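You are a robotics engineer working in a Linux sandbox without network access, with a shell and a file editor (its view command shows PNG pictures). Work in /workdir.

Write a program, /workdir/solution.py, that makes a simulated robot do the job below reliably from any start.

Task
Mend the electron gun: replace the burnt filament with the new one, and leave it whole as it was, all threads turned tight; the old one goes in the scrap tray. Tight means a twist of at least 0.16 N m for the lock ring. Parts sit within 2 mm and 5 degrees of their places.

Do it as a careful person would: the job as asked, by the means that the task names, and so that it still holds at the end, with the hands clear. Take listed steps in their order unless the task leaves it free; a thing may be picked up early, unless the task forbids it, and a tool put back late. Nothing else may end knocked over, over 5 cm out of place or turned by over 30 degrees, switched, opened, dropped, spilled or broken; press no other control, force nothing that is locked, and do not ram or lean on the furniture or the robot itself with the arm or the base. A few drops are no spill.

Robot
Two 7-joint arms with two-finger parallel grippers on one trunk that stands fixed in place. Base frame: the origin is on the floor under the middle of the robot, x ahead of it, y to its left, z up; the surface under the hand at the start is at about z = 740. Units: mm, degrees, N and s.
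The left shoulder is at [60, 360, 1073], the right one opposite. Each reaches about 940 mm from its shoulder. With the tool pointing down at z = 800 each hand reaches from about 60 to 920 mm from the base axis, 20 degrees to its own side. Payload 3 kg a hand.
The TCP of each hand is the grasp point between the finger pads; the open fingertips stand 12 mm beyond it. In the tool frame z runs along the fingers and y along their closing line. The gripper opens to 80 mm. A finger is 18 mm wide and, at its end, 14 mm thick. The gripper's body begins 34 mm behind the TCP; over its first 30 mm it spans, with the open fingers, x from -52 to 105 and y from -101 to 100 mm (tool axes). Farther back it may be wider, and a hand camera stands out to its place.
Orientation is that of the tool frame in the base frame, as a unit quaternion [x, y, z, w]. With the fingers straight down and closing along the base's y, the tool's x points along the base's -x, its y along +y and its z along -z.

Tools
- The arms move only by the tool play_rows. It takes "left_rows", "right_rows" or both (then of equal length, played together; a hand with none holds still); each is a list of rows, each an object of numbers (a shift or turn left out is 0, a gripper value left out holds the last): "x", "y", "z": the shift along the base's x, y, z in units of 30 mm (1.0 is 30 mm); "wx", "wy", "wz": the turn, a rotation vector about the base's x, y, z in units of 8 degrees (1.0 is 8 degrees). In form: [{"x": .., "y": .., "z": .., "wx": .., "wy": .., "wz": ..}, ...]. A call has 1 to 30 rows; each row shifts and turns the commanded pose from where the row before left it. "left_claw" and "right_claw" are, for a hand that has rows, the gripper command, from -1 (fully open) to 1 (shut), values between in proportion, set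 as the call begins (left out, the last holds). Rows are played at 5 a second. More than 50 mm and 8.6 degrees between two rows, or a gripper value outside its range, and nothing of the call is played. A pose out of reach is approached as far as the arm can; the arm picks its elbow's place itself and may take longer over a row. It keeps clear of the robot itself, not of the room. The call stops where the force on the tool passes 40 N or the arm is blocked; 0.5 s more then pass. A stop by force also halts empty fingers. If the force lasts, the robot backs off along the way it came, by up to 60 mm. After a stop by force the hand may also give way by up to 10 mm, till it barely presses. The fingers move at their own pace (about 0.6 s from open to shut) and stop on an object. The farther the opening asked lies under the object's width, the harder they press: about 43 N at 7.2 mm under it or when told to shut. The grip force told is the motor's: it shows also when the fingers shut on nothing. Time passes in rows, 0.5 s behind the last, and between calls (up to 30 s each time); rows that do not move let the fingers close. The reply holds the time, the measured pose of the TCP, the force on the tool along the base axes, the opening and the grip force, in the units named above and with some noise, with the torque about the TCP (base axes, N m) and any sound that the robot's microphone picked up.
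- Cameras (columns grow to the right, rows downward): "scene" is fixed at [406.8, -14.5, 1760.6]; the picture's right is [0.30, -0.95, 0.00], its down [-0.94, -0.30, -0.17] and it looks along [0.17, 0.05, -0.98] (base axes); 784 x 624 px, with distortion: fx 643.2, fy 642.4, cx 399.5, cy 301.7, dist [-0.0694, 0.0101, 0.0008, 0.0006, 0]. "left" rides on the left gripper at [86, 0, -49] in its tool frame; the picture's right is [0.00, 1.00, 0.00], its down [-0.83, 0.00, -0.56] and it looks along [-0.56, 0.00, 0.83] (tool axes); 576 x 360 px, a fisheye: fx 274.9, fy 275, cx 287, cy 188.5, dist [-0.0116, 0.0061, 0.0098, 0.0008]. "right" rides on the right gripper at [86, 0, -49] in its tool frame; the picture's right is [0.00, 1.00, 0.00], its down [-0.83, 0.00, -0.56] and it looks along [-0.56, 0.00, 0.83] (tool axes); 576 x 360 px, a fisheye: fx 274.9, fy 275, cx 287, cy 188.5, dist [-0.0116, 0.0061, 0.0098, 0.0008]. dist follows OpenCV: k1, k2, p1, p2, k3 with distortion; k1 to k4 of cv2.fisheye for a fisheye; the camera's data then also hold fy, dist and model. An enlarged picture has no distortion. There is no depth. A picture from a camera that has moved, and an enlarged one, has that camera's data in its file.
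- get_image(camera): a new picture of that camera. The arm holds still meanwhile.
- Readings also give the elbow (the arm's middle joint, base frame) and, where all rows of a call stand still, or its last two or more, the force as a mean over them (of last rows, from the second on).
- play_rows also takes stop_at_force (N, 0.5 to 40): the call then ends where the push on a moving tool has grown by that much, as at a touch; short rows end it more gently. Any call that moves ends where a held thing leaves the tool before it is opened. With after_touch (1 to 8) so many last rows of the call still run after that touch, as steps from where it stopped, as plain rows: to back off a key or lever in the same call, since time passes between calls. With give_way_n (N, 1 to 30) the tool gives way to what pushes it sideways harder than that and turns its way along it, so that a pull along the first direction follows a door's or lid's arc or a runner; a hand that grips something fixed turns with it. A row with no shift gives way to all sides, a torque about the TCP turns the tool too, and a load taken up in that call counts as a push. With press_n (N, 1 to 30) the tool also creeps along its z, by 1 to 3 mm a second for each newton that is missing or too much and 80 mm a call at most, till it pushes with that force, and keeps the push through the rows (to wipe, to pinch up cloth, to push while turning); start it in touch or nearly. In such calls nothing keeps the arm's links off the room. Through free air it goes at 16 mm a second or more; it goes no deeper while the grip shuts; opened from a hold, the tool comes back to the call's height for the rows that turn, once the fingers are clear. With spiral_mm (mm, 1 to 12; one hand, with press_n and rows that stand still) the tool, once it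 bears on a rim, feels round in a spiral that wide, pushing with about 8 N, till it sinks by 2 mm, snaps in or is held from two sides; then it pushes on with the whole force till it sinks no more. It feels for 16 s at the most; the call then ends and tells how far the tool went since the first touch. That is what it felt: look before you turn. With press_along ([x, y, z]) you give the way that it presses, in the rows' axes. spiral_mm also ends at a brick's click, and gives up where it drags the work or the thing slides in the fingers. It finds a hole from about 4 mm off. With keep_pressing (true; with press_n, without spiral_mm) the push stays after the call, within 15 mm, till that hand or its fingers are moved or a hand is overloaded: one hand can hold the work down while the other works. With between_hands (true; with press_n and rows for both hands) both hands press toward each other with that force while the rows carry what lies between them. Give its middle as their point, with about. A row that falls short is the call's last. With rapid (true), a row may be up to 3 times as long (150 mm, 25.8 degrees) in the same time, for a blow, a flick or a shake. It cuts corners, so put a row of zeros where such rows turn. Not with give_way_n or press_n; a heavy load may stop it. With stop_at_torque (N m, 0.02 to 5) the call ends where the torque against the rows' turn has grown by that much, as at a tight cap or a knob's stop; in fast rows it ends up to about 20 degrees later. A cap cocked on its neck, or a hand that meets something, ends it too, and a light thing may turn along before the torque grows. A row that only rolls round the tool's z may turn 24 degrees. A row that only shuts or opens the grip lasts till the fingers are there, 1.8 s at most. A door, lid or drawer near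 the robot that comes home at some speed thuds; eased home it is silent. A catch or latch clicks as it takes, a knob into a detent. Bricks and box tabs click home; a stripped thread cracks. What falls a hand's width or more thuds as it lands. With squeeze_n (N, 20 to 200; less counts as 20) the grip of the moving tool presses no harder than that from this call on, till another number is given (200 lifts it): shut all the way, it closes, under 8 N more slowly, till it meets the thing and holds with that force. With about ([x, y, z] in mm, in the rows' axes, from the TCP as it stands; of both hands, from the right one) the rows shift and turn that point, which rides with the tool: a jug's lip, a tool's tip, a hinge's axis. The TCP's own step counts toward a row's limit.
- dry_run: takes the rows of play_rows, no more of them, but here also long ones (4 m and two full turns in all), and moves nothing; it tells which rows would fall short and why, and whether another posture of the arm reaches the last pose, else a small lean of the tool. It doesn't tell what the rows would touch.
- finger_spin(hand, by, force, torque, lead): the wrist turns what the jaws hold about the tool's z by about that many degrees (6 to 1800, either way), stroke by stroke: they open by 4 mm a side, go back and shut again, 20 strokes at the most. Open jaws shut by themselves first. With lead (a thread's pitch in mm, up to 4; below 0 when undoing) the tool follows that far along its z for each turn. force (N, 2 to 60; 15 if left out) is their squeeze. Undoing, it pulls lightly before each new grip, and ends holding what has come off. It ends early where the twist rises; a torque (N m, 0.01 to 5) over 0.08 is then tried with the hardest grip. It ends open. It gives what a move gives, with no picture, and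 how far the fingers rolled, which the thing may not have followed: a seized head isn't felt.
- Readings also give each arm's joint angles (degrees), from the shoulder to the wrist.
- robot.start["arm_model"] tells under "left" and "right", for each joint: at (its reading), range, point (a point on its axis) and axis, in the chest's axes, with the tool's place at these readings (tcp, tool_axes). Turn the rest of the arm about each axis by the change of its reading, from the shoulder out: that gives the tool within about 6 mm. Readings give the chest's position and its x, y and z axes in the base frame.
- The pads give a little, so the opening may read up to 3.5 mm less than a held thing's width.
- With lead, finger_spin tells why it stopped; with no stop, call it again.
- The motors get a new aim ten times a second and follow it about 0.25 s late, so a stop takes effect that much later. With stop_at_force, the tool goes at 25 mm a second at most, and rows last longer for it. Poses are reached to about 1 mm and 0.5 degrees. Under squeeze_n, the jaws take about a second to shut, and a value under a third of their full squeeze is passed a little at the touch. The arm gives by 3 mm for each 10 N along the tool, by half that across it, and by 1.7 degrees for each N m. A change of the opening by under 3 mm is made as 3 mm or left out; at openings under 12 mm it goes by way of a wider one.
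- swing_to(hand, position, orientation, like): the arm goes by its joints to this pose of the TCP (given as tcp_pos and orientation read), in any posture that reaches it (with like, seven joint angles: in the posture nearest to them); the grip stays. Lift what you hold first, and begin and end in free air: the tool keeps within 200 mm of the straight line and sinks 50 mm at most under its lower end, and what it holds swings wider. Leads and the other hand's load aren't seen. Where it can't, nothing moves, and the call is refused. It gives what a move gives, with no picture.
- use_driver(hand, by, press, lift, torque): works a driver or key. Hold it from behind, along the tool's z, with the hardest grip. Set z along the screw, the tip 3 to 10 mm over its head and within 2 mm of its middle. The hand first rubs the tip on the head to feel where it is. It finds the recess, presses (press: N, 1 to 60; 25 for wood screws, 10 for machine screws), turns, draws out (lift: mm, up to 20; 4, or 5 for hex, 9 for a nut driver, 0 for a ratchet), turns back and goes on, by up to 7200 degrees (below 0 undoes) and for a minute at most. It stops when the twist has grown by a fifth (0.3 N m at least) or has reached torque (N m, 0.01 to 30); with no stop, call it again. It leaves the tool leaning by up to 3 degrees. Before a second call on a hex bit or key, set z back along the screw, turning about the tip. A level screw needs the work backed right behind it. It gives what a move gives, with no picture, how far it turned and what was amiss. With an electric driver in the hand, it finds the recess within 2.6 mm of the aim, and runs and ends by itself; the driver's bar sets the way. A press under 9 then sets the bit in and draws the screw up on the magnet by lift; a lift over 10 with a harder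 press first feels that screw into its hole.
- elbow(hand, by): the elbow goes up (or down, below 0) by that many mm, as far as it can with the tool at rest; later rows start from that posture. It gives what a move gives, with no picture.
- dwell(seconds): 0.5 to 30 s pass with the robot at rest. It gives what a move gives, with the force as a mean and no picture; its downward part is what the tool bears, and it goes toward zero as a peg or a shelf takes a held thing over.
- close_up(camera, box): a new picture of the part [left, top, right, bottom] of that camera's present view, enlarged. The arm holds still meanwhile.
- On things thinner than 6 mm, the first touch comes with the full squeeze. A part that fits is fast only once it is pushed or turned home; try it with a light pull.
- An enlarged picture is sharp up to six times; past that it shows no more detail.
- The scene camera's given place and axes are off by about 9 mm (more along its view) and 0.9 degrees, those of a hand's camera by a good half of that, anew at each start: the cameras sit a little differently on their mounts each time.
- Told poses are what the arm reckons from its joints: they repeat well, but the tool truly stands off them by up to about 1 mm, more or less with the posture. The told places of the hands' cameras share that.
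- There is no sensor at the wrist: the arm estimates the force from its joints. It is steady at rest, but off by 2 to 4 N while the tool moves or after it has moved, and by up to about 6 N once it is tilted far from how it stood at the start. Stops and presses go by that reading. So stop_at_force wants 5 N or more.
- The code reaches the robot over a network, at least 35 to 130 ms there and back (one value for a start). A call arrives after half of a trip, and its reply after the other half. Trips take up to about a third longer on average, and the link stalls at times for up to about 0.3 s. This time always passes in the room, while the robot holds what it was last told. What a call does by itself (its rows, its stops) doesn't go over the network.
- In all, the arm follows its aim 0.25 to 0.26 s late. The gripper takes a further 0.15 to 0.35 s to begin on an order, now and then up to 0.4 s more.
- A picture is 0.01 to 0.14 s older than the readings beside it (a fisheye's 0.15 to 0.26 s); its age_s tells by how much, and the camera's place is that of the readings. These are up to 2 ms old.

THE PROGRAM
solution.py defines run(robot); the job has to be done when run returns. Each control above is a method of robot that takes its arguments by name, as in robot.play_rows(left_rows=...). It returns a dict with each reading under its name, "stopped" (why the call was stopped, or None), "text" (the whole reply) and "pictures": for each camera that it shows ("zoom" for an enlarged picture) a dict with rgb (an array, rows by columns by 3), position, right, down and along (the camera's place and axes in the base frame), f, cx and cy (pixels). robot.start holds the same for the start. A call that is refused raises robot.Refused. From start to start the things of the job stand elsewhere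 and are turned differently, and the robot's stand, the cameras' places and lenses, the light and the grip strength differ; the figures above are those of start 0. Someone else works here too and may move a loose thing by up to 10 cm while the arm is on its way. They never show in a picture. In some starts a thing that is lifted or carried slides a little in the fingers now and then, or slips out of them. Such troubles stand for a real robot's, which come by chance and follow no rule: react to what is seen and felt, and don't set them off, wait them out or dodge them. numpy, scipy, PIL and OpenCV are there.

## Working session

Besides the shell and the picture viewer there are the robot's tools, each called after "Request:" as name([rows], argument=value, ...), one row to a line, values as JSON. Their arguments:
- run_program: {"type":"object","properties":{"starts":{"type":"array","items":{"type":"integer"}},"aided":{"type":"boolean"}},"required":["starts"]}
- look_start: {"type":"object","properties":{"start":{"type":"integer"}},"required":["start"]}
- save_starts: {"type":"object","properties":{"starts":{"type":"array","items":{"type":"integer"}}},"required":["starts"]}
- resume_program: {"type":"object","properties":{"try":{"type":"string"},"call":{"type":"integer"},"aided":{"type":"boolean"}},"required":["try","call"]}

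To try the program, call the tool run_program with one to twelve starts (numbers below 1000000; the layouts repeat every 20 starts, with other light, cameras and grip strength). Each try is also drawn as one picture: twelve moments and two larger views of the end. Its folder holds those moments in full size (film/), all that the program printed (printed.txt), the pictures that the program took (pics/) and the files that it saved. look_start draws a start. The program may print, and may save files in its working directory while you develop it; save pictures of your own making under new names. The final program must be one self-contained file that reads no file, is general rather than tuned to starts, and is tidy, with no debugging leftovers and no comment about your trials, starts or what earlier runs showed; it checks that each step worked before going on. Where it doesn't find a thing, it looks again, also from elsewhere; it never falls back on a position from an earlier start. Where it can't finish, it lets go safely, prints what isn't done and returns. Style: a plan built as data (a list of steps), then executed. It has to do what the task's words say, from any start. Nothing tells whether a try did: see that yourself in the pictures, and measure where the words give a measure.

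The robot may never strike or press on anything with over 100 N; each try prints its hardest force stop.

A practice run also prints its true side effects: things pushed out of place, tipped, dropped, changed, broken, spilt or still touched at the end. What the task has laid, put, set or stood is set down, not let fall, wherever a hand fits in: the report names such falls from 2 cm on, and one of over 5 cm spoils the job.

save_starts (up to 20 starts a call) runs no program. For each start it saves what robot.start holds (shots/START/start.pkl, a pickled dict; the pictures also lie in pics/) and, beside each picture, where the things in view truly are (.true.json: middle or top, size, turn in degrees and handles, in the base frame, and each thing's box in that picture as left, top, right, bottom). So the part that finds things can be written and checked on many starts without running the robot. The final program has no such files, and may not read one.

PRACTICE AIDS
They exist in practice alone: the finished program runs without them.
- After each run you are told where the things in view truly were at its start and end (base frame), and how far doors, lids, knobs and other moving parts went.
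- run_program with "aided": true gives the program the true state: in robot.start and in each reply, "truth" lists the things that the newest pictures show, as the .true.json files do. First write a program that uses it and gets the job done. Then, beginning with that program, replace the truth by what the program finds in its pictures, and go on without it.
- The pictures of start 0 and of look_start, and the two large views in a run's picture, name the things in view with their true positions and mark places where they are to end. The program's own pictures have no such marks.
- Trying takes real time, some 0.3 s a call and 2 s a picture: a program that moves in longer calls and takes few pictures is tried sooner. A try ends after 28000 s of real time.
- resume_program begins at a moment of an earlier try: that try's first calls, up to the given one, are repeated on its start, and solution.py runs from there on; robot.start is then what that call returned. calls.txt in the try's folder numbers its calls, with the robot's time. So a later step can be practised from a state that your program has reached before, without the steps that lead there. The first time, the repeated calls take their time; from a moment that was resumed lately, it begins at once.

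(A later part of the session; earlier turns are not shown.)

```bash
cd /workdir && ./build.sh dev && cp src/* tmp/src_v4/ && cat src/a_geom.py src/b_shape.py
```

```text
"""Mends the electron gun: strips it, exchanges the filament and builds it up again.

Units are mm, degrees, N and s. Whatever is gripped is first found in pictures of the hand cameras,
by laying its drawing over the edges seen; the cameras are calibrated on their own finger pads.
"""
from dataclasses import dataclass, field

import cv2
import numpy as np
from scipy import ndimage
from scipy.spatial.transform import Rotation

X, Y, Z = np.eye(3)
HANDS = ("right", "left")


class Trouble(Exception):
    """An attempt went wrong, and another one may do better."""


class Hopeless(Trouble):
    """No further attempt will do better."""


# A picture that shows nothing of what was expected can also make a fit fail outright.
MISHAPS = (Trouble, ValueError, LookupError, cv2.error)


# ---------------------------------------------------------------- geometry

def unit(v):
    return v / (np.linalg.norm(v, axis=-1, keepdims=True) + 1e-12)


def turn(axis, degrees):
    return Rotation.from_rotvec(np.radians(degrees) * np.asarray(axis, float)).as_matrix()


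def rotvec(R):
    return Rotation.from_matrix(R).as_rotvec(degrees=True)


def angle(a, b):
    return np.degrees(np.arctan2(np.linalg.norm(np.cross(a, b)), np.dot(a, b)))


def swing(a, b):
    """The least rotation that takes direction a to direction b."""
    axis = np.cross(a, b)
    if np.linalg.norm(axis) < 1e-9:
        axis = np.cross(a, X if abs(a[0]) < 0.9 else Y)
    return turn(unit(axis), angle(a, b))


def heading(v):
    return np.degrees(np.arctan2(v[1], v[0]))


def wrap(degrees, period=360.0):
    return (degrees + period / 2) % period - period / 2


def downward(yaw, lean=0.0):
    """Tool axes with the fingers down; a lean above 0 lowers the camera's side."""
    return turn(Z, yaw) @ turn(Y, 180 - lean)


def apart(a, b):
    """The distance between two places as seen from above."""
    return np.linalg.norm(a[..., :2] - b[..., :2], axis=-1)


def level(p, z):
    return np.array([p[0], p[1], z], float)


@dataclass
class Pose:
    p: np.ndarray
    R: np.ndarray = field(default_factory=lambda: np.eye(3))

    def __matmul__(self, other):
        return Pose(self.p + self.R @ other.p, self.R @ other.R)

    def __call__(self, points):
        return np.asarray(points) @ self.R.T + self.p

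    def inverse(self):
        return Pose(-self.R.T @ self.p, self.R.T)

    def turn_to(self, other):
        return np.degrees(np.arccos(np.clip((np.sum(self.R * other.R) - 1) / 2, -1, 1)))

    def shifted(self, by):
        return Pose(self.p + by, self.R)

    @property
    def axis(self):
        return self.R[:, 2]

    @property
    def tilt(self):
        return angle(self.axis, Z)


# ---------------------------------------------------------------- drawings

class Turned:
    """A turned part. Its outline is a counterclockwise list of (radius, height) corners; rods are
    (x, radius, from height, to height) and bores (x, radius, height), both along its axis."""

    CELL = 0.1

    def __init__(self, outline, rods=(), bores=()):
        self.outline = np.array(outline, float)
        self.rods = [(X * x, Turned([(0, low), (r, low), (r, high), (0, high)])) for x, r, low, high in rods]
        self.bores = bores
        self.radius, self.top = self.outline.max(0)
        self.bottom = self.outline[:, 1].min()
        self.middle = np.array([0, 0, (self.top + self.bottom) / 2])
        self.size = np.hypot(self.radius, (self.top - self.bottom) / 2)
        corners = np.round((self.outline - [0, self.bottom]) / self.CELL).astype(np.int32) + 5
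        solid = cv2.fillPoly(np.zeros(corners.max(0)[::-1] + 6, np.uint8), [corners], 1)
        solid[:, :5] = solid[:, 5:6]
        self.solid = cv2.erode(solid, np.ones((3, 3), np.uint8)) > 0
        rim = ring_points(24)
        self.body = np.concatenate([rim * r + Z * z for r, z in self.outline])
        self.hull = np.concatenate([self.body] + [rim[::6] * r + [x, 0, z] for x, r, *ends in rods for z in ends])

    def inside(self, points):
        r = np.hypot(points[..., 0], points[..., 1]) / self.CELL + 5.5
        z = (points[..., 2] - self.bottom) / self.CELL + 5.5
        rows, columns = self.solid.shape
        return self.solid[np.clip(z, 0, rows - 1).astype(int), np.minimum(r, columns - 1).astype(int)]

    def hides(self, points, eye):
        steps = np.r_[0.3:2:0.3, 2:2 * self.size:1.0]
        return self.inside(points[:, None] + unit(eye - points)[:, None] * steps[:, None]).any(1)

    def body_edges(self, eye, pitch):
        """Points, tangents and weights of the corners and limbs that face an eye."""
        found = []
        sides = unit(np.roll(self.outline, -1, 0) - self.outline)
        normals = np.c_[sides[:, 1], -sides[:, 0]]
        for i, (r, z) in enumerate(self.outline):
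            if r > 0:
                out = ring_points(max(8, int(2 * np.pi * r / pitch)))
                points = out * r + Z * z
                sight = unit(eye - points)
                flat = np.c_[(sight * out).sum(1), sight[:, 2]]
                before, after = flat @ normals[i - 1], flat @ normals[i]
                outline = before * after < 0
                weight = np.where(outline, 1.0, 0.5)
                seen = np.maximum(before, after) > 0
                found.append((points[seen], np.cross(Z, out)[seen], weight[seen]))
            r2, z2 = self.outline[(i + 1) % len(self.outline)]
            if z2 - z > 2 and r > 0 and r2 == r:
                found += limbs(r, z, z2, eye, pitch)
        return found

    def detail_edges(self, eye, pitch):
        """The same for the rods and bores, which show how the part is turned."""
        found = []
        for place, rod in self.rods:
            found += [(points + place, *rest) for points, *rest in rod.body_edges(eye - place, pitch / 2)]
        for x, r, z in self.bores:
            out = ring_points(max(8, int(4 * np.pi * r / pitch)))
            found.append((out * r + [x, 0, z], np.cross(Z, out), np.ones(len(out))))
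        return found

    def edges(self, eye, pitch, body=True, details=False):
        found = (self.body_edges(eye, pitch) if body else []) + (self.detail_edges(eye, pitch) if details else [])
        if not found:
            return np.zeros((0, 3)), np.zeros((0, 3)), np.zeros(0)
        points, tangents, weights = map(np.concatenate, zip(*found))
        seen = ~self.hides(points, eye)
        return points[seen], tangents[seen], weights[seen]


def ring_points(count):
    a = (np.arange(count) + 0.5) * 2 * np.pi / count
    return np.c_[np.cos(a), np.sin(a), 0 * a]


def line_points(a, b, pitch):
    a, b = np.array(a, float), np.array(b, float)
    count = max(2, int(np.linalg.norm(b - a) / pitch))
    points = a + np.outer((np.arange(count) + 0.5) / count, b - a)
    return points, np.tile(unit(b - a), (count, 1)), np.ones(count)


def limbs(radius, low, high, eye, pitch):
    """The two lines along which an upright cylinder ends, as an eye sees it."""
    toward = level(eye, 0)
    distance = np.linalg.norm(toward)
    if distance < 1.5 * radius:
        return []
    spread = np.degrees(np.arccos(radius / distance))
    feet = [turn(Z, side * spread) @ toward * radius / distance for side in (-1, 1)]
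    return [line_points(foot + Z * low, foot + Z * high, pitch) for foot in feet]


class Pads:
    """The finger pads at some opening, in the tool's frame."""

    FRONT, BACK, TOP, THICK = 8.4, -8.4, -5.0, 9.4
    TIP = (6.0, 12.0)
    SEAT = Pose(np.array([0.75, 0, -0.45]), turn(Y, -0.5))
    middle = np.zeros(3)

    def __init__(self, opening):
        self.half = opening / 2

    def edges(self, eye, pitch, **_):
        lines = []
        for side in (-1, 1):
            inner, outer = side * self.half, side * (self.half + self.THICK)
            for x, z in (self.TIP, (self.FRONT, self.TOP), (self.BACK, self.TOP)):
                lines.append(line_points([x, inner + side, z], [x, inner + 7 * side, z], pitch))
            lines.append(line_points([self.FRONT, outer, self.TOP + 1], [self.FRONT, outer, self.TOP + 13], pitch))
        return tuple(map(np.concatenate, zip(*lines)))

    def hides(self, points, eye):
        trace = points[:, None] + unit(eye - points)[:, None] * np.arange(0, 40, 0.8)[:, None]
        x, y, z = np.abs(trace[..., 0]), np.abs(trace[..., 1]) - self.half, trace[..., 2]
        pad = (y > -0.4) & (y < 15) & (z < self.TIP[1] + 0.5) & (z > self.TOP - 0.5)
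        shank = (y > 7) & (y < 35) & (z < self.TOP)
        return ((x < self.FRONT + 0.6) & (pad | shank)).any(1)
```

```bash
cd /workdir && cat src/c_fit.py
```

```text
# ---------------------------------------------------------------- pictures

class View:
    """A hand camera's picture. Screens are (shape, pose) pairs that may hide things, the pads first."""

    def __init__(self, picture, camera, screens=()):
        self.picture, self.camera, self.screens = picture, camera, list(screens)
        self.rgb = np.ascontiguousarray(picture["rgb"])
        self.focal = np.array([picture["f"], picture.get("fy", picture["f"])])
        self.centre = np.array([picture["cx"], picture["cy"]])
        self.fisheye = picture.get("model") == "fisheye"
        self.cache = {}

    @property
    def tool(self):
        return self.screens[0][1]

    def within(self, frame):
        """The same picture with everything given in another frame."""
        into = frame.inverse()
        view = View(self.picture, into @ self.camera, [(shape, into @ pose) for shape, pose in self.screens])
        view.cache = self.cache
        return view

    def bend(self, a):
        k = self.picture["dist"]
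        return a * (1 + a**2 * (k[0] + a**2 * (k[1] + a**2 * (k[2] + a**2 * k[3]))))

    def pixels(self, points):
        local = (points - self.camera.p) @ self.camera.R
        flat, depth = local[..., :2], local[..., 2:]
        if self.fisheye:
            r = np.linalg.norm(flat, axis=-1, keepdims=True) + 1e-9
            return flat / r * self.bend(np.arctan2(r, depth)) * self.focal + self.centre
        return flat / np.maximum(depth, 1.0) * self.focal + self.centre

    def framed(self, pixels, margin=3):
        return ((pixels >= margin) & (pixels < np.array(self.rgb.shape[1::-1]) - 1 - margin)).all(-1)

    def scale(self, point):
        """Pixels per mm at a point."""
        side = unit(np.cross(point - self.camera.p, self.camera.R[:, 1]))
        return np.linalg.norm(self.pixels(point + side) - self.pixels(point))

    def screened(self, points):
        hidden = np.zeros(len(points), bool)
        for shape, pose in self.screens:
            into = pose.inverse()
            hidden |= shape.hides(into(points), into(self.camera.p))
        return hidden

    def covered(self, shape, pose, margin=0):
        """The pixels that a shape covers, and so many more around them."""
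        outline = cv2.convexHull(self.pixels(pose(shape.hull)).astype(np.int32))
        inside = cv2.fillConvexPoly(np.zeros(self.rgb.shape[:2], np.uint8), outline, 1)
        return cv2.dilate(inside, np.ones((2 * margin + 1,) * 2, np.uint8)) > 0

    def brightness(self, points):
        return ndimage.map_coordinates(self.rgb.max(2), self.pixels(points).T[::-1], order=0, mode="nearest")

    def shade(self, shape, pose):
        """How bright a shape is, as a share of the bright parts of the picture."""
        return np.median(self.rgb[self.covered(shape, pose)]) / np.percentile(self.rgb, 90)

    def slopes(self):
        """The colour's slopes along columns and rows, in units of the picture's grain."""
        if "slopes" not in self.cache:
            smooth = cv2.GaussianBlur(np.sqrt(self.rgb.astype(np.float32) + 10), (0, 0), 1.2)
            dx, dy = cv2.Sobel(smooth, -1, 1, 0), cv2.Sobel(smooth, -1, 0, 1)
            grain = max(np.percentile(np.sqrt((dx**2 + dy**2).sum(2)), 30), 0.05)
            self.cache["slopes"] = dx / grain, dy / grain
        return self.cache["slopes"]

    def across(self, pixels, normals, reach):
        """Offsets along the normals, and how clearly an edge runs across each normal there (0 to 1)."""
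        offsets = np.arange(-reach - 1, reach + 2)
        grid = (pixels[:, None] + normals[:, None] * offsets[:, None]).astype(np.float32)
        dx, dy = (cv2.remap(slope, grid, None, cv2.INTER_LINEAR) for slope in self.slopes())
        nx, ny = normals[:, 0, None, None], normals[:, 1, None, None]
        slope = np.linalg.norm(dx * nx + dy * ny, axis=2)
        skew = np.linalg.norm(dx * ny - dy * nx, axis=2)
        left, here, right = slope[:, :-2], slope[:, 1:-1], slope[:, 2:]
        peak = (here >= left) & (here > right)
        finer = np.where(peak, 0.5 * (right - left) / np.maximum(2 * here - left - right, 1e-6), 0)
        return offsets[1:-1] + finer, peak * clarity(here - 2 * skew[:, 1:-1])


def clarity(slope):
    slope = np.maximum(slope - 1.5, 0)
    return slope / (slope + 4)


@dataclass
class Trace:
    """The visible edge points of a shape in one view."""
    points: np.ndarray
    pixels: np.ndarray
    normals: np.ndarray
    weights: np.ndarray


def trace(shape, pose, view, pitch=0.7, **which):
    points, tangents, weights = shape.edges(pose.inverse()(view.camera.p), pitch, **which)
    points, tangents = pose(points), tangents @ pose.R.T
    pixels = view.pixels(points)
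    along = view.pixels(points + 0.01 * tangents) - pixels
    length = np.linalg.norm(along, axis=1) / (0.01 * view.scale(pose(shape.middle)))
    seen = view.framed(pixels) & ~view.screened(points)
    normals = unit(along)[:, ::-1] * [1, -1]
    return Trace(points[seen], pixels[seen], normals[seen], (weights * pitch * np.minimum(length, 1))[seen])


def motion_rates(view, edge, pivot):
    """Pixels along each normal per mm of shift and per degree of turn about a pivot."""
    by_shift = np.stack([((view.pixels(edge.points + 0.01 * e) - edge.pixels) * edge.normals).sum(1)
                         for e in (X, Y, Z)], 1) / 0.01
    return np.c_[by_shift, np.radians(np.cross(edge.points - pivot, by_shift))]


def nudged(pose, step, pivot):
    R = turn(step[3:], 1)
    return Pose(pivot + step[:3] + R @ (pose.p - pivot), R @ pose.R)


def refine(shape, pose, views, doubt, widths=(0.6, 0.4, 0.25, 0.15, 0.12), **which):
    """Pulls a shape onto the edges near it. doubt is how far it may be off (3 mm, 3 degrees)."""
    total, stiffness = np.zeros(6), np.diag(1 / np.square(doubt))
    for width in widths:
        pivot = pose(shape.middle)
        terms = []
        for view in views:
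            edge = trace(shape, pose, view, **which)
            if len(edge.points):
                scale = view.scale(pivot)
                sigma = max(width, 0.7 / scale)
                offsets, clear = view.across(edge.pixels, edge.normals, int(4 * sigma * scale) + 1)
                terms.append((motion_rates(view, edge, pivot) / scale, offsets / scale, clear, edge.weights, sigma))
        step = np.zeros(6)
        for _ in range(6):
            normal, right = stiffness.copy(), -stiffness @ total
            for rates, offsets, clear, weights, sigma in terms:
                near = clear**2 * np.exp(-0.5 * ((offsets - (rates @ step)[:, None]) / sigma) ** 2)
                share = near / (near.sum(1, keepdims=True) + 0.05) * (weights / 0.3**2)[:, None]
                normal += rates.T @ (rates * share.sum(1)[:, None])
                right += rates.T @ (share * offsets).sum(1)
            step = np.linalg.solve(normal, right)
        pose, total = nudged(pose, step, pivot), total + step
    return pose


def support(shape, pose, views, width=0.15, **which):
    """The length of a shape's edges that the pictures show, and the length that they should."""
    shown = due = 0.0
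    for view in views:
        edge = trace(shape, pose, view, **which)
        if len(edge.points):
            sigma = max(width * view.scale(pose(shape.middle)), 0.8)
            offsets, clear = view.across(edge.pixels, edge.normals, int(3 * sigma) + 1)
            shown += edge.weights @ (clear * np.exp(-0.5 * (offsets / sigma) ** 2)).max(1)
            due += edge.weights.sum()
    return shown, due


def edge_maps(view, cell):
    """For eight directions, how clearly an edge runs across it, in cells of so many pixels."""
    if cell not in view.cache:
        dx, dy = view.slopes()
        xx, xy, yy = (dx * dx).sum(2), (dx * dy).sum(2), (dy * dy).sum(2)
        maps = []
        for a in np.arange(8) * np.pi / 8:
            c, s = float(np.cos(a)), float(np.sin(a))
            along = np.maximum(xx * c * c + 2 * xy * c * s + yy * s * s, 0)
            clear = clarity(np.sqrt(along) - 2 * np.sqrt(np.maximum(xx + yy - along, 0)))
            clear = cv2.dilate(clear, np.ones((2 * cell + 1,) * 2, np.uint8))[::cell, ::cell]
            maps.append(cv2.GaussianBlur(clear, (0, 0), 0.8))
        view.cache[cell] = np.array(maps)
    return view.cache[cell]


def grid(x, y, z, step):
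    """Shifts up to x, y and z either way."""
    ticks = [np.arange(-int(r / step), int(r / step) + 1) * step for r in (x, y, z)]
    return np.stack(np.meshgrid(*ticks), -1).reshape(-1, 3)


def sweep(shape, poses, views, shifts, cell_mm=0.45):
    """Each pose at its best shift, the best pose first."""
    centre = np.mean([pose(shape.middle) for pose in poses], 0)
    tables = []
    for view in views:
        cell = max(1, round(cell_mm * view.scale(centre)))
        moves = np.round((view.pixels(centre + shifts) - view.pixels(centre)) / cell).astype(int)
        reach = np.abs(moves).max()
        maps = np.pad(edge_maps(view, cell), ((0, 0), (reach, reach + 1), (reach, reach + 1)))
        windows = np.lib.stride_tricks.sliding_window_view(maps, (2 * reach + 1,) * 2, axis=(1, 2))
        tables.append((view, cell, moves + reach, windows))
    found = []
    for pose in poses:
        score = np.zeros(len(shifts))
        for view, cell, moves, windows in tables:
            edge = trace(shape, pose, view, pitch=1.5)
            u, v = np.round(edge.pixels / cell).astype(int).T
            direction = np.round(np.arctan2(edge.normals[:, 1], edge.normals[:, 0]) * 8 / np.pi).astype(int) % 8
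            sums = np.tensordot(edge.weights.astype(np.float32), windows[direction, v, u], 1)
            score += sums[moves[:, 1], moves[:, 0]] - 0.35 * edge.weights.sum()
        found.append((score.max(), pose.shifted(shifts[score.argmax()])))
    return [pose for _, pose in sorted(found, key=lambda item: -item[0])]


@dataclass
class Fit:
    pose: Pose
    shown: float
    due: float

    @property
    def share(self):
        return self.shown / (self.due + 5)

    @property
    def merit(self):
        return self.shown - 0.25 * self.due


def best_of(shape, poses, views, **which):
    return max((Fit(pose, *support(shape, pose, views, **which)) for pose in poses), key=lambda fit: fit.merit)


def best_fit(shape, poses, views, doubt):
    """The best of some rough poses, after each was refined."""
    return best_of(shape, [refine(shape, pose, views, doubt) for pose in poses], views)


def fit_spin(shape, pose, views):
    """Turns a pose about its own axis until its rods or bores lie on the pictures' edges."""
    own = [view.within(pose) for view in views]
    which = dict(body=False, details=True)
    starts = [Pose(np.zeros(3), turn(Z, spin)) for spin in range(0, 180, 10)]
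    fits = [refine(shape, start, own, [0.3, 0.3, 0.3, 0.01, 0.01, 15], (0.3, 0.25, 0.2), **which) for start in starts]
    fit = best_of(shape, fits, own, width=0.25, **which)
    return Fit(pose @ Pose(np.zeros(3), turn(Z, heading(fit.pose.R[:, 0]))), fit.shown, fit.due)


def ends_mistaken(shape, pose, views):
    """Whether a cap lies the other way round than a pose has it: its open end is dark within the rim."""
    for view in views:
        toward = unit(view.camera.p - pose(shape.middle)) @ pose.axis
        if abs(toward) > 0.5:
            end = Z * (shape.top if toward > 0 else shape.bottom)
            within, rim = (view.brightness(pose(end + r * shape.radius * ring_points(24))) for r in (0.53, 0.92))
            return (np.percentile(within, 25) < 0.55 * np.median(rim)) == (toward > 0)
    return False


def fit_mount(picture, mount, opening):
    """The camera's true pose on the tool, from a picture of the pads and the pose that it should have."""
    pads, views = Pads(opening), [View(picture, mount)]
    sight = unit(-mount.p)
    plane = grid(24, 24, 0, 0.6) @ swing(Z, sight).T
    rough = sweep(pads, [Pose(sight * depth) for depth in np.arange(-36, 36.1, 1.5)], views, plane)
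    fit = best_fit(pads, rough[:8], views, [3, 3, 3, 0.5, 0.5, 0.5])
    return Fit(Pads.SEAT @ fit.pose.inverse() @ mount, fit.shown, fit.due)


def all_ways_up(spacing=14):
    """Rotations that point an axis in all directions, the upright one first."""
    return [turn(Z, azimuth) @ turn(Y, tilt)
            for tilt in np.linspace(0, 180, round(180 / spacing) + 1)
            for azimuth in np.linspace(0, 360, max(1, round(360 / spacing * np.sin(np.radians(tilt)))), False)]


def fit_near(shape, guess, views):
    """Fits a shape that lies about as guessed."""
    rough = sweep(shape, [guess.shifted(Z * z) for z in np.arange(-6, 6.1, 2)], views, grid(7, 7, 0, 0.5))
    return best_fit(shape, rough[:3], views, [3, 3, 3, 3, 3, 3])


def fit_held(shape, guess, view):
    """Fits a shape between the pads, where it may have slid and swung; all in the tool's frame."""
    poses = [nudged(guess, np.array([0, 0, z, 0, swung, 0]), guess(shape.middle))
             for z in np.arange(-6, 9.1, 3) for swung in np.arange(-30, 30.1, 6)]
    rough = sweep(shape, poses, [view], grid(9, 2, 0, 0.5))[:5]
    fits = [best_fit(shape, [pose], [view], [3, 1, 3, 1, 6, 1]) for pose in [guess, *rough]]
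    # Seen nearly along its axis, a round part looks alike at two tilts; the expected one is preferred.
    return max(fits, key=lambda fit: fit.merit - 0.6 * angle(fit.pose.axis, guess.axis))


def fit_any_way(shape, ground, views, possible):
    """Fits a shape that lies any way up, on or a little over some point of the ground."""
    hull = shape.hull - shape.middle
    poses = [Pose(ground + Z * (5 - (hull @ R[2]).min()) - R @ shape.middle, R) for R in all_ways_up()]
    rough = sweep(shape, poses, views, grid(15, 15, 10, 1.0), cell_mm=1.0)
    closer = [refine(shape, pose, views, [5, 5, 5, 15, 15, 15], (1.2, 0.9, 0.6), pitch=1.5) for pose in rough[:16]]
    fits = [best_fit(shape, [pose], views, [3, 3, 3, 8, 8, 8]) for pose in closer]
    fits = sorted((fit for fit in fits if possible(fit.pose)), key=lambda fit: -fit.merit)[:4]
    for fit in fits:
        # The told places of two views differ by more than an edge is wide, so each view judges alone.
        alone = [best_fit(shape, [fit.pose], [view], [0.5] * 6) for view in views]
        fit.shown, fit.due = sum(one.shown for one in alone), sum(one.due for one in alone)
    return max(fits, key=lambda fit: fit.merit, default=Fit(rough[0], 0, 0))
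```

Request:
run_program(starts=[300,301,302,303,304,305,306,307,308,309,310,311])

```text
start 300: the program did not end by itself; ended at 21371 s after 5852 calls; force stops 0; side effects: gun lock on the floor; picture: runs/047_start300/film.png
truly, at the start (base frame, mm): new filament middle [495.0, -60.0, 751.0], turned 58.0 degrees; dust cover middle [620.0, 100.0, 846.0], turned -90.0 degrees; lock ring middle [620.0, 100.0, 823.0], turned -90.0 degrees; gun scrap top [654.0, -195.0, 744.0], turned -81.0 degrees; scrap tray middle [654.0, -195.0, 753.0], turned -81.0 degrees; leaflet middle [922.0, 99.0, 873.0], turned -87.0 degrees; filament holder middle [567.0, -46.0, 747.0], turned -97.0 degrees
truly, at the end (base frame, mm): new filament middle [495.0, -60.0, 751.0], turned 58.0 degrees; grid cup middle [620.0, 100.0, 840.0], turned -90.0 degrees; dust cover middle [693.0, -42.0, 754.0], turned -90.0 degrees; gun scrap top [654.0, -195.0, 744.0], turned -81.0 degrees; filament holder middle [567.0, -46.0, 747.0], turned -97.0 degrees
 186.2 Trying to unscrew the lock ring and take it off: stopped in row 5 (right hand): the held thing left the tool; the commanded pose is now the measured one
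3903.2 Trying to unscrew the lock ring and take it off: the lock ring cannot be got into the hand the right way up
7281.2 Trying to unscrew the lock ring and take it off: the lock ring cannot be got into the hand the right way up
10978.8 Trying to unscrew the lock ring and take it off: the lock ring cannot be got into the hand the right way up
14579.0 Trying to unscrew the lock ring and take it off: the lock ring cannot be got into the hand the right way up
18252.4 Trying to unscrew the lock ring and take it off: the lock ring cannot be got into the hand the right way up

start 301: the program ran to its end; ended at 498 s after 251 calls; force stops 0; side effects: none; picture: runs/047_start301/film.png
truly, at the start (base frame, mm): new filament middle [655.0, -69.0, 753.0], turned 14.0 degrees; dust cover middle [670.0, 50.0, 846.0], turned -90.0 degrees; lock ring middle [670.0, 50.0, 823.0], turned -90.0 degrees; gun scrap top [778.0, -146.0, 744.0], turned -106.0 degrees; filament holder middle [578.0, -119.0, 747.0], turned -63.0 degrees; scrap tray middle [778.0, -146.0, 753.0], turned -106.0 degrees
truly, at the end (base frame, mm): new filament middle [670.0, 50.0, 830.0], turned 89.0 degrees; dust cover middle [670.0, 50.0, 846.0], turned -89.0 degrees; lock ring middle [670.0, 50.0, 823.0], turned -87.0 degrees; burnt filament middle [781.0, -147.0, 757.0], turned 134.0 degrees; gun scrap top [778.0, -146.0, 744.0], turned -106.0 degrees

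start 302: the program ran to its end; ended at 497 s after 253 calls; force stops 0; side effects: none; picture: runs/047_start302/film.png
truly, at the start (base frame, mm): new filament middle [526.0, -31.0, 753.0], turned 149.0 degrees; dust cover middle [620.0, 100.0, 846.0], turned -90.0 degrees; lock ring middle [620.0, 100.0, 823.0], turned -90.0 degrees; gun scrap top [689.0, -146.0, 744.0], turned -58.0 degrees; scrap tray middle [689.0, -146.0, 753.0], turned -58.0 degrees; filament holder middle [704.0, -3.0, 747.0], turned -112.0 degrees; leaflet middle [901.0, -22.0, 873.0], turned -98.0 degrees
truly, at the end (base frame, mm): new filament middle [620.0, 100.0, 830.0], turned -91.0 degrees; dust cover middle [620.0, 101.0, 846.0], turned -90.0 degrees; lock ring middle [620.0, 100.0, 823.0], turned 128.0 degrees; burnt filament middle [693.0, -148.0, 757.0], turned 149.0 degrees; gun scrap top [689.0, -146.0, 744.0], turned -58.0 degrees

start 303: the program ran to its end; ended at 508 s after 250 calls; force stops 0; side effects: none; picture: runs/047_start303/film.png
truly, at the start (base frame, mm): new filament middle [527.0, -97.0, 753.0], turned 58.0 degrees; dust cover middle [570.0, 200.0, 846.0], turned -90.0 degrees; lock ring middle [570.0, 200.0, 823.0], turned -90.0 degrees; gun scrap top [634.0, 11.0, 744.0], turned -93.0 degrees; leaflet middle [765.0, 304.0, 873.0], turned -93.0 degrees; filament holder middle [521.0, 18.0, 747.0], turned -70.0 degrees; scrap tray middle [634.0, 11.0, 753.0], turned -93.0 degrees
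truly, at the end (base frame, mm): new filament middle [570.0, 200.0, 830.0], turned 90.0 degrees; dust cover middle [571.0, 201.0, 846.0], turned -89.0 degrees; lock ring middle [570.0, 200.0, 823.0], turned 123.0 degrees; burnt filament middle [635.0, 11.0, 757.0], turned 164.0 degrees; gun scrap top [634.0, 11.0, 744.0], turned -93.0 degrees

start 304: the program ran to its end; ended at 604 s after 275 calls; force stops 0; side effects: none; picture: runs/047_start304/film.png
truly, at the start (base frame, mm): new filament middle [560.0, -46.0, 753.0], turned -161.0 degrees; dust cover middle [720.0, 100.0, 846.0], turned -90.0 degrees; lock ring middle [720.0, 100.0, 823.0], turned -90.0 degrees; gun scrap top [763.0, -189.0, 744.0], turned -57.0 degrees; scrap tray middle [763.0, -189.0, 753.0], turned -57.0 degrees; filament holder middle [702.0, -49.0, 747.0], turned -87.0 degrees
truly, at the end (base frame, mm): new filament middle [720.0, 100.0, 830.0], turned -90.0 degrees; dust cover middle [721.0, 101.0, 846.0], turned -90.0 degrees; lock ring middle [720.0, 100.0, 823.0], turned 109.0 degrees; burnt filament middle [768.0, -191.0, 757.0], turned -146.0 degrees; gun scrap top [763.0, -189.0, 744.0], turned -57.0 degrees

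start 305: the program ran to its end; ended at 561 s after 297 calls; force stops 0; side effects: none; picture: runs/047_start305/film.png
truly, at the start (base frame, mm): new filament middle [663.0, -177.0, 753.0], turned 25.0 degrees; dust cover middle [670.0, 150.0, 846.0], turned -90.0 degrees; lock ring middle [670.0, 150.0, 823.0], turned -90.0 degrees; gun scrap top [706.0, 6.0, 744.0], turned -13.0 degrees; filament holder middle [562.0, 35.0, 747.0], turned -76.0 degrees; scrap tray middle [706.0, 6.0, 753.0], turned -13.0 degrees
truly, at the end (base frame, mm): new filament middle [670.0, 150.0, 830.0], turned 91.0 degrees; spacer ring middle [670.0, 150.0, 838.0], turned -90.0 degrees; grid cup middle [670.0, 150.0, 840.0], turned -90.0 degrees; dust cover middle [670.0, 150.0, 846.0], turned -90.0 degrees; lock ring middle [670.0, 150.0, 823.0], turned -36.0 degrees; burnt filament middle [709.0, 6.0, 757.0], turned 136.0 degrees; gun scrap top [706.0, 6.0, 744.0], turned -13.0 degrees

start 306: the program ran to its end; ended at 563 s after 280 calls; force stops 0; side effects: none; picture: runs/047_start306/film.png
truly, at the start (base frame, mm): new filament middle [427.0, -126.0, 753.0], turned -91.0 degrees; dust cover middle [570.0, 0.0, 846.0], turned -90.0 degrees; lock ring middle [570.0, 0.0, 823.0], turned -90.0 degrees; gun scrap top [694.0, -143.0, 744.0], turned 0.0 degrees; filament holder middle [535.0, -205.0, 747.0], turned -90.0 degrees; leaflet middle [877.0, -55.0, 873.0], turned -90.0 degrees; scrap tray middle [694.0, -143.0, 753.0], turned 0.0 degrees
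truly, at the end (base frame, mm): grid cup middle [570.0, 0.0, 840.0], turned -90.0 degrees; dust cover middle [570.0, 0.0, 846.0], turned -90.0 degrees; lock ring middle [570.0, 0.0, 823.0], turned 123.0 degrees; burnt filament middle [699.0, -144.0, 757.0], turned 150.0 degrees; gun scrap top [694.0, -143.0, 744.0], turned 0.0 degrees

start 307: the program ran to its end; ended at 550 s after 273 calls; force stops 0; side effects: none; picture: runs/047_start307/film.png
truly, at the start (base frame, mm): new filament middle [518.0, -134.0, 753.0], turned 5.0 degrees; dust cover middle [570.0, 100.0, 846.0], turned -90.0 degrees; lock ring middle [570.0, 100.0, 823.0], turned -90.0 degrees; gun scrap top [617.0, -191.0, 744.0], turned -83.0 degrees; leaflet middle [824.0, 171.0, 873.0], turned -101.0 degrees; scrap tray middle [617.0, -191.0, 753.0], turned -83.0 degrees; filament holder middle [522.0, -76.0, 747.0], turned -90.0 degrees
truly, at the end (base frame, mm): new filament middle [570.0, 100.0, 830.0], turned 89.0 degrees; dust cover middle [570.0, 100.0, 846.0], turned -89.0 degrees; lock ring middle [570.0, 100.0, 823.0], turned 74.0 degrees; burnt filament middle [619.0, -192.0, 757.0], turned 149.0 degrees; gun scrap top [617.0, -191.0, 744.0], turned -83.0 degrees

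start 308: the program ran to its end; ended at 518 s after 251 calls; force stops 0; side effects: none; picture: runs/047_start308/film.png
truly, at the start (base frame, mm): new filament middle [535.0, 49.0, 753.0], turned -13.0 degrees; dust cover middle [570.0, 150.0, 846.0], turned -90.0 degrees; lock ring middle [570.0, 150.0, 823.0], turned -90.0 degrees; gun scrap top [633.0, -42.0, 744.0], turned 114.0 degrees; filament holder middle [485.0, -73.0, 747.0], turned -69.0 degrees; scrap tray middle [633.0, -42.0, 753.0], turned 114.0 degrees
truly, at the end (base frame, mm): new filament middle [570.0, 150.0, 830.0], turned 88.0 degrees; dust cover middle [570.0, 150.0, 846.0], turned -90.0 degrees; lock ring middle [570.0, 150.0, 823.0], turned -21.0 degrees; burnt filament middle [635.0, -44.0, 757.0], turned -149.0 degrees; gun scrap top [633.0, -42.0, 744.0], turned 114.0 degrees

start 309: the program ran to its end; ended at 531 s after 260 calls; force stops 0; side effects: none; picture: runs/047_start309/film.png
truly, at the start (base frame, mm): new filament middle [607.0, -104.0, 753.0], turned 143.0 degrees; dust cover middle [620.0, 0.0, 846.0], turned -90.0 degrees; lock ring middle [620.0, 0.0, 823.0], turned -90.0 degrees; gun scrap top [765.0, -261.0, 744.0], turned -110.0 degrees; filament holder middle [575.0, -248.0, 747.0], turned -121.0 degrees; leaflet middle [852.0, 53.0, 873.0], turned -87.0 degrees; scrap tray middle [765.0, -261.0, 753.0], turned -110.0 degrees
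truly, at the end (base frame, mm): new filament middle [620.0, 0.0, 830.0], turned 90.0 degrees; dust cover middle [620.0, 1.0, 845.0], turned -89.0 degrees; lock ring middle [620.0, 0.0, 823.0], turned -18.0 degrees; burnt filament middle [767.0, -260.0, 757.0], turned 179.0 degrees; gun scrap top [765.0, -261.0, 744.0], turned -110.0 degrees

start 310: the program ran to its end; ended at 812 s after 390 calls; force stops 0; side effects: none; picture: runs/047_start310/film.png
truly, at the start (base frame, mm): new filament middle [605.0, -54.0, 751.0], turned 5.0 degrees; dust cover middle [720.0, 50.0, 846.0], turned -90.0 degrees; lock ring middle [720.0, 50.0, 823.0], turned -90.0 degrees; gun scrap top [841.0, -196.0, 744.0], turned -70.0 degrees; filament holder middle [648.0, -108.0, 747.0], turned -129.0 degrees
truly, at the end (base frame, mm): new filament middle [720.0, 50.0, 830.0], turned -93.0 degrees; spacer ring middle [720.0, 50.0, 838.0], turned -90.0 degrees; grid cup middle [720.0, 50.0, 840.0], turned -115.0 degrees; dust cover middle [720.0, 50.0, 846.0], turned -91.0 degrees; lock ring middle [720.0, 50.0, 823.0], turned -83.0 degrees; burnt filament middle [841.0, -191.0, 756.0], turned -149.0 degrees; gun scrap top [841.0, -196.0, 744.0], turned -70.0 degrees
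 355.5 Trying to plug in the new filament: stopped in row 1 (right hand): the held thing left the tool; the commanded pose is now the measured one
 504.8 Trying to put back the grid cup: stopped in row 12 (right hand): the held thing left the tool; the commanded pose is now the measured one

start 311: the program ran to its end; ended at 485 s after 250 calls; force stops 0; side effects: none; picture: runs/047_start311/film.png
truly, at the start (base frame, mm): new filament middle [689.0, -199.0, 753.0], turned -83.0 degrees; dust cover middle [670.0, 100.0, 846.0], turned -90.0 degrees; lock ring middle [670.0, 100.0, 823.0], turned -90.0 degrees; gun scrap top [793.0, -86.0, 744.0], turned -86.0 degrees; filament holder middle [603.0, -141.0, 747.0], turned -68.0 degrees
truly, at the end (base frame, mm): new filament middle [670.0, 100.0, 830.0], turned -89.0 degrees; dust cover middle [670.0, 100.0, 846.0], turned -90.0 degrees; lock ring middle [670.0, 100.0, 823.0], turned -85.0 degrees; burnt filament middle [795.0, -86.0, 757.0], turned 149.0 degrees; gun scrap top [793.0, -86.0, 744.0], turned -86.0 degrees
```

```bash
cd /workdir && cut -c1-200 runs/047_start300/log.txt | sed -n 1,110p; wc -l runs/047_start300/log.txt; du -sh runs; df -h . | tail -1
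```

```text
   7.1   mount w1 [ 82.5  -5.1 -44.1] 0.76
   8.7   mount w2 [ 82.5  -5.1 -44. ] 0.71
  20.5   mount w5 [ 85.6  -0.8 -52.7] 0.73
  22.1   mount w6 [ 85.6  -0.8 -52.6] 0.68
  26.2   spots w8 [[618, 102]]
  26.2   tray w8 [ 652.8 -192.4  740. ] 100 
  26.2   spots w8 [[618, 102]]
  30.1   saw w9 x1 dust cover [619.5 100.2 844.9] tilt 0.0 share 0.67  
  30.1   tray w9 [ 653.3 -192.8  739.4] 100 
  30.1   spots w9 [[495, -60], [939, 399], [837, -99], [834, -57]]
Done: find the gun, the scrap tray and the new filament
  32.4   saw w10 x1 dust cover [620.  100.3 844.7] tilt 0.0 share 0.66  
  37.6   feel right [620.  100.3 848.2] yaw 0 lean 0  off [0.3 0.6 0.6] j7 47.2
  42.3   held w11 dust cover True [ 0.4 -0.   3.9] askew 0.3 share 0.61 moved [ 0.  -0.  -0.6] w 45.1 
  49.0   feel right [693.4 -42.  756.4] yaw 0 lean 0  off [0.1 0.1 1. ] j7 35.5
  51.9   saw w12 x1 dust cover [693.3 -41.8 753. ] tilt 0.0 share 0.74  
Done: take off the dust cover
  55.5   saw w13 x1 lock ring [619.  100.3 823.1] tilt 0.5 share 0.62  
  60.7   feel right [619.  100.3 828.6] yaw 0 lean 0  off [-0.1 -0.2  0.1] j7 47.0
 115.2     ! finger_spin  ['fingers rolled: -700.0', 'strokes: 5'] [620.1 100.1 831.8] 68.9 [0.9, -0.2, 0.3]
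 117.8   saw w14 x1 lock ring [619.9 100.2 826.1] tilt 0.5 share 0.62  
 123.2   feel right [619.9 100.2 831.6] yaw -195 lean 0  off [-0.1  0.3 -0.2] j7 -109.7
 176.1     ! finger_spin  ['fingers rolled: -603.0', 'strokes: 5'] [619.5 100.6 834.4] 68.3 [0.6, -1.7, 1.2]
 183.8   held w15 lock ring True [ 0.6 -0.   6.7] askew 0.2 share 0.62 moved [ 0.5 -0.   1.5] w 53.2 
 186.2     ! play_rows stopped in row 5 (right hand): the held thing left the tool; the comma ['heard: thud'] [534.7 168.6 867.8] 0.0 [2.3, 0.4, 0.4]
Trying to unscrew the lock ring and take it off: stopped in row 5 (right hand): the held thing left the tool; the commanded pose is now the measured one
 187.1     ! play_rows  ['heard: thud'] [534.5 168.6 867.7] 0.0 [2.3, 0.4, 0.5]
 225.3   NO w17 x2 lock ring [551.  153.7 775.8] tilt 98.3 share 0.12  
 254.1   tray w21 [ 653.4 -191.9  739.4] 100 
 254.1   spots w21 []
 254.1   spots w21 [[687, -258], [642, -267]]
 276.2   NO w23 x2 lock ring [ 673.8 -268.5  776. ] tilt 52.4 share 0.20  
 292.2   NO w25 x2 lock ring [ 644.3 -248.5  771.8] tilt 87.7 share 0.22  
 323.2   NO w27 x2 lock ring [618.5 106.2 823.3] tilt 166.2 share 0.00  
 340.4   NO w29 x2 lock ring [609.7  90.5 859.7] tilt 62.1 share 0.06  
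 370.9   NO w31 x2 lock ring [584.9 144.2 769.5] tilt 57.8 share 0.24  
 405.9   NO w33 x2 lock ring [553.2  99.6 776.5] tilt 71.8 share 0.09  
 446.7   NO w35 x2 lock ring [589.1 157.9 782.2] tilt 114.1 share 0.20  
 475.0   saw w37 x2 lock ring [592.  137.9 788. ] tilt 114.4 share 0.53  
 488.9   NO w38 x1 lock ring [600.3 141.5 800.6] tilt 111.8 share 0.13  
 499.7   NO w40 x2 lock ring [617.5  99.9 822.4] tilt 22.6 share 0.11  
 518.0   NO w42 x2 lock ring [623.5  86.8 878.4] tilt 131.8 share 0.07  
 550.5   NO w44 x2 lock ring [604.6 132.2 791.9] tilt 81.4 share 0.06  
 584.0   tray w48 [ 653.2 -192.8  739.4] 100 
 584.0   spots w48 []
 584.0   spots w48 [[687, -258], [642, -267]]
 606.0   NO w50 x2 lock ring [ 694.  -236.8  771.8] tilt 110.0 share 0.18  
 622.5   NO w52 x2 lock ring [ 644.3 -248.6  771.7] tilt 88.2 share 0.23  
 669.9   NO w54 x2 lock ring [607.5 126.  805.7] tilt 89.3 share 0.08  
 710.9   NO w56 x2 lock ring [565.9 133.9 774.9] tilt 96.2 share 0.16  
 741.7   saw w58 x2 lock ring [592.  137.3 788.6] tilt 114.1 share 0.53  
 753.2   NO w59 x1 lock ring [598.4 137.4 796.3] tilt 114.8 share 0.14  
 763.7   NO w61 x2 lock ring [616.2  98.  831.3] tilt 36.5 share 0.12  
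 780.3   NO w63 x2 lock ring [616.1  86.5 878.6] tilt 131.6 share 0.07  
 805.0   NO w65 x2 lock ring [593.  135.5 795.7] tilt 65.7 share 0.07  
 838.5   tray w69 [ 653.3 -192.5  739.4] 100 
 838.5   spots w69 []
 838.5   spots w69 [[687, -258], [642, -267]]
 861.2   NO w71 x2 lock ring [ 676.6 -243.5  766.3] tilt 93.0 share 0.17  
 878.7   NO w73 x2 lock ring [ 647.5 -262.   782.4] tilt 91.0 share 0.14  
 927.2   NO w75 x2 lock ring [607.  128.2 804.3] tilt 83.9 share 0.07  
 972.3   NO w77 x2 lock ring [585.4 135.8 782.5] tilt 119.9 share 0.16  
1005.3   saw w79 x2 lock ring [592.  137.  788.4] tilt 114.9 share 0.53  
1019.6   NO w80 x1 lock ring [598.7 136.7 796.5] tilt 116.8 share 0.14  
1030.5   NO w82 x2 lock ring [619.6  99.1 822.1] tilt 22.2 share 0.13  
1053.6   NO w84 x2 lock ring [616.   86.5 878.3] tilt 131.9 share 0.07  
1082.3   NO w86 x2 lock ring [594.  124.8 791.9] tilt 83.7 share 0.06  
1115.5   tray w90 [ 653.7 -192.8  739.4] 99 
1115.5   spots w90 []
1115.5   spots w90 [[690, -258], [642, -267]]
1138.5   NO w92 x2 lock ring [ 676.9 -243.5  767.2] tilt 86.7 share 0.18  
1156.2   NO w94 x2 lock ring [ 644.6 -248.7  771.6] tilt 87.9 share 0.23  
1205.2   NO w96 x2 lock ring [602.7 121.1 805.9] tilt 89.2 share 0.11  
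1250.2   NO w98 x2 lock ring [585.8 134.4 781.8] tilt 63.6 share 0.09  
1281.9   saw w100 x2 lock ring [591.3 137.5 788.4] tilt 114.6 share 0.53  
1294.1   NO w101 x1 lock ring [598.3 136.7 796.4] tilt 116.6 share 0.13  
1304.8   NO w103 x2 lock ring [616.7 100.  826.4] tilt 33.4 share 0.10  
1326.3   NO w105 x2 lock ring [615.9  86.5 878.8] tilt 131.7 share 0.07  
1353.3   NO w107 x2 lock ring [600.5 135.8 788. ] tilt 68.7 share 0.09  
1386.5   tray w111 [ 652.7 -193.9  739.4] 99 
1386.5   spots w111 []
1386.5   spots w111 [[642, -267], [696, -258]]
1408.2   NO w113 x2 lock ring [ 646.3 -262.1  782.3] tilt 91.4 share 0.15  
1426.8   NO w115 x2 lock ring [ 695.5 -238.2  769.7] tilt 104.7 share 0.17  
1475.7   NO w117 x2 lock ring [603.  120.6 805.9] tilt 89.0 share 0.11  
1520.7   NO w119 x2 lock ring [585.4 137.  780.9] tilt 119.1 share 0.18  
1550.5   saw w121 x2 lock ring [591.6 138.3 787.3] tilt 65.7 share 0.48  
1565.2   NO w122 x1 lock ring [593.7 142.  795.5] tilt 66.9 share 0.09  
1576.1   NO w124 x2 lock ring [617.5 101.  822.8] tilt 23.1 share 0.12  
1593.8   NO w126 x2 lock ring [616.2  86.3 879.2] tilt 131.4 share 0.07  
1624.3   NO w128 x2 lock ring [592.6 146.7 778.6] tilt 107.3 share 0.31  
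1660.0   tray w132 [ 652.5 -193.6  739.4] 99 
1660.0   spots w132 []
1660.0   spots w132 [[642, -267], [696, -258]]
1681.9   NO w134 x2 lock ring [ 644.5 -248.7  771.8] tilt 88.2 share 0.23  
1699.5   NO w136 x2 lock ring [ 681.4 -235.6  775.9] tilt 135.5 share 0.13  
1748.8   NO w138 x2 lock ring [599.4 121.8 806.6] tilt 84.5 share 0.10  
1793.6   NO w140 x2 lock ring [565.9 134.  775. ] tilt 96.0 share 0.16  
1825.4   saw w142 x2 lock ring [591.9 137.9 788.6] tilt 113.8 share 0.45  
1838.7   NO w143 x1 lock ring [594.3 144.1 784.5] tilt 108.5 share 0.22  
1849.5   NO w145 x2 lock ring [617.5 101.  823. ] tilt 24.3 share 0.12  
1870.5   NO w147 x2 lock ring [616.2  86.6 878.8] tilt 131.4 share 0.07  
1896.9   NO w149 x2 lock ring [601.1 142.2 786.9] tilt 117.0 share 0.10  
1931.9   tray w153 [ 653.6 -192.6  739.4] 100 
1931.9   spots w153 []
1931.9   spots w153 [[687, -258], [642, -267]]
1954.9   NO w155 x2 lock ring [ 676.8 -243.5  766.4] tilt 92.9 share 0.17  
1973.7   NO w157 x2 lock ring [ 644.6 -248.6  771.6] tilt 88.4 share 0.23  
2021.9   NO w159 x2 lock ring [607.6 125.7 805.5] tilt 90.0 share 0.08  
2065.5   NO w161 x2 lock ring [566.  133.9 774.9] tilt 96.4 share 0.16  
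977 runs/047_start300/log.txt
9.7G	runs
/dev/vda        252G   12G   70G  15% /
```

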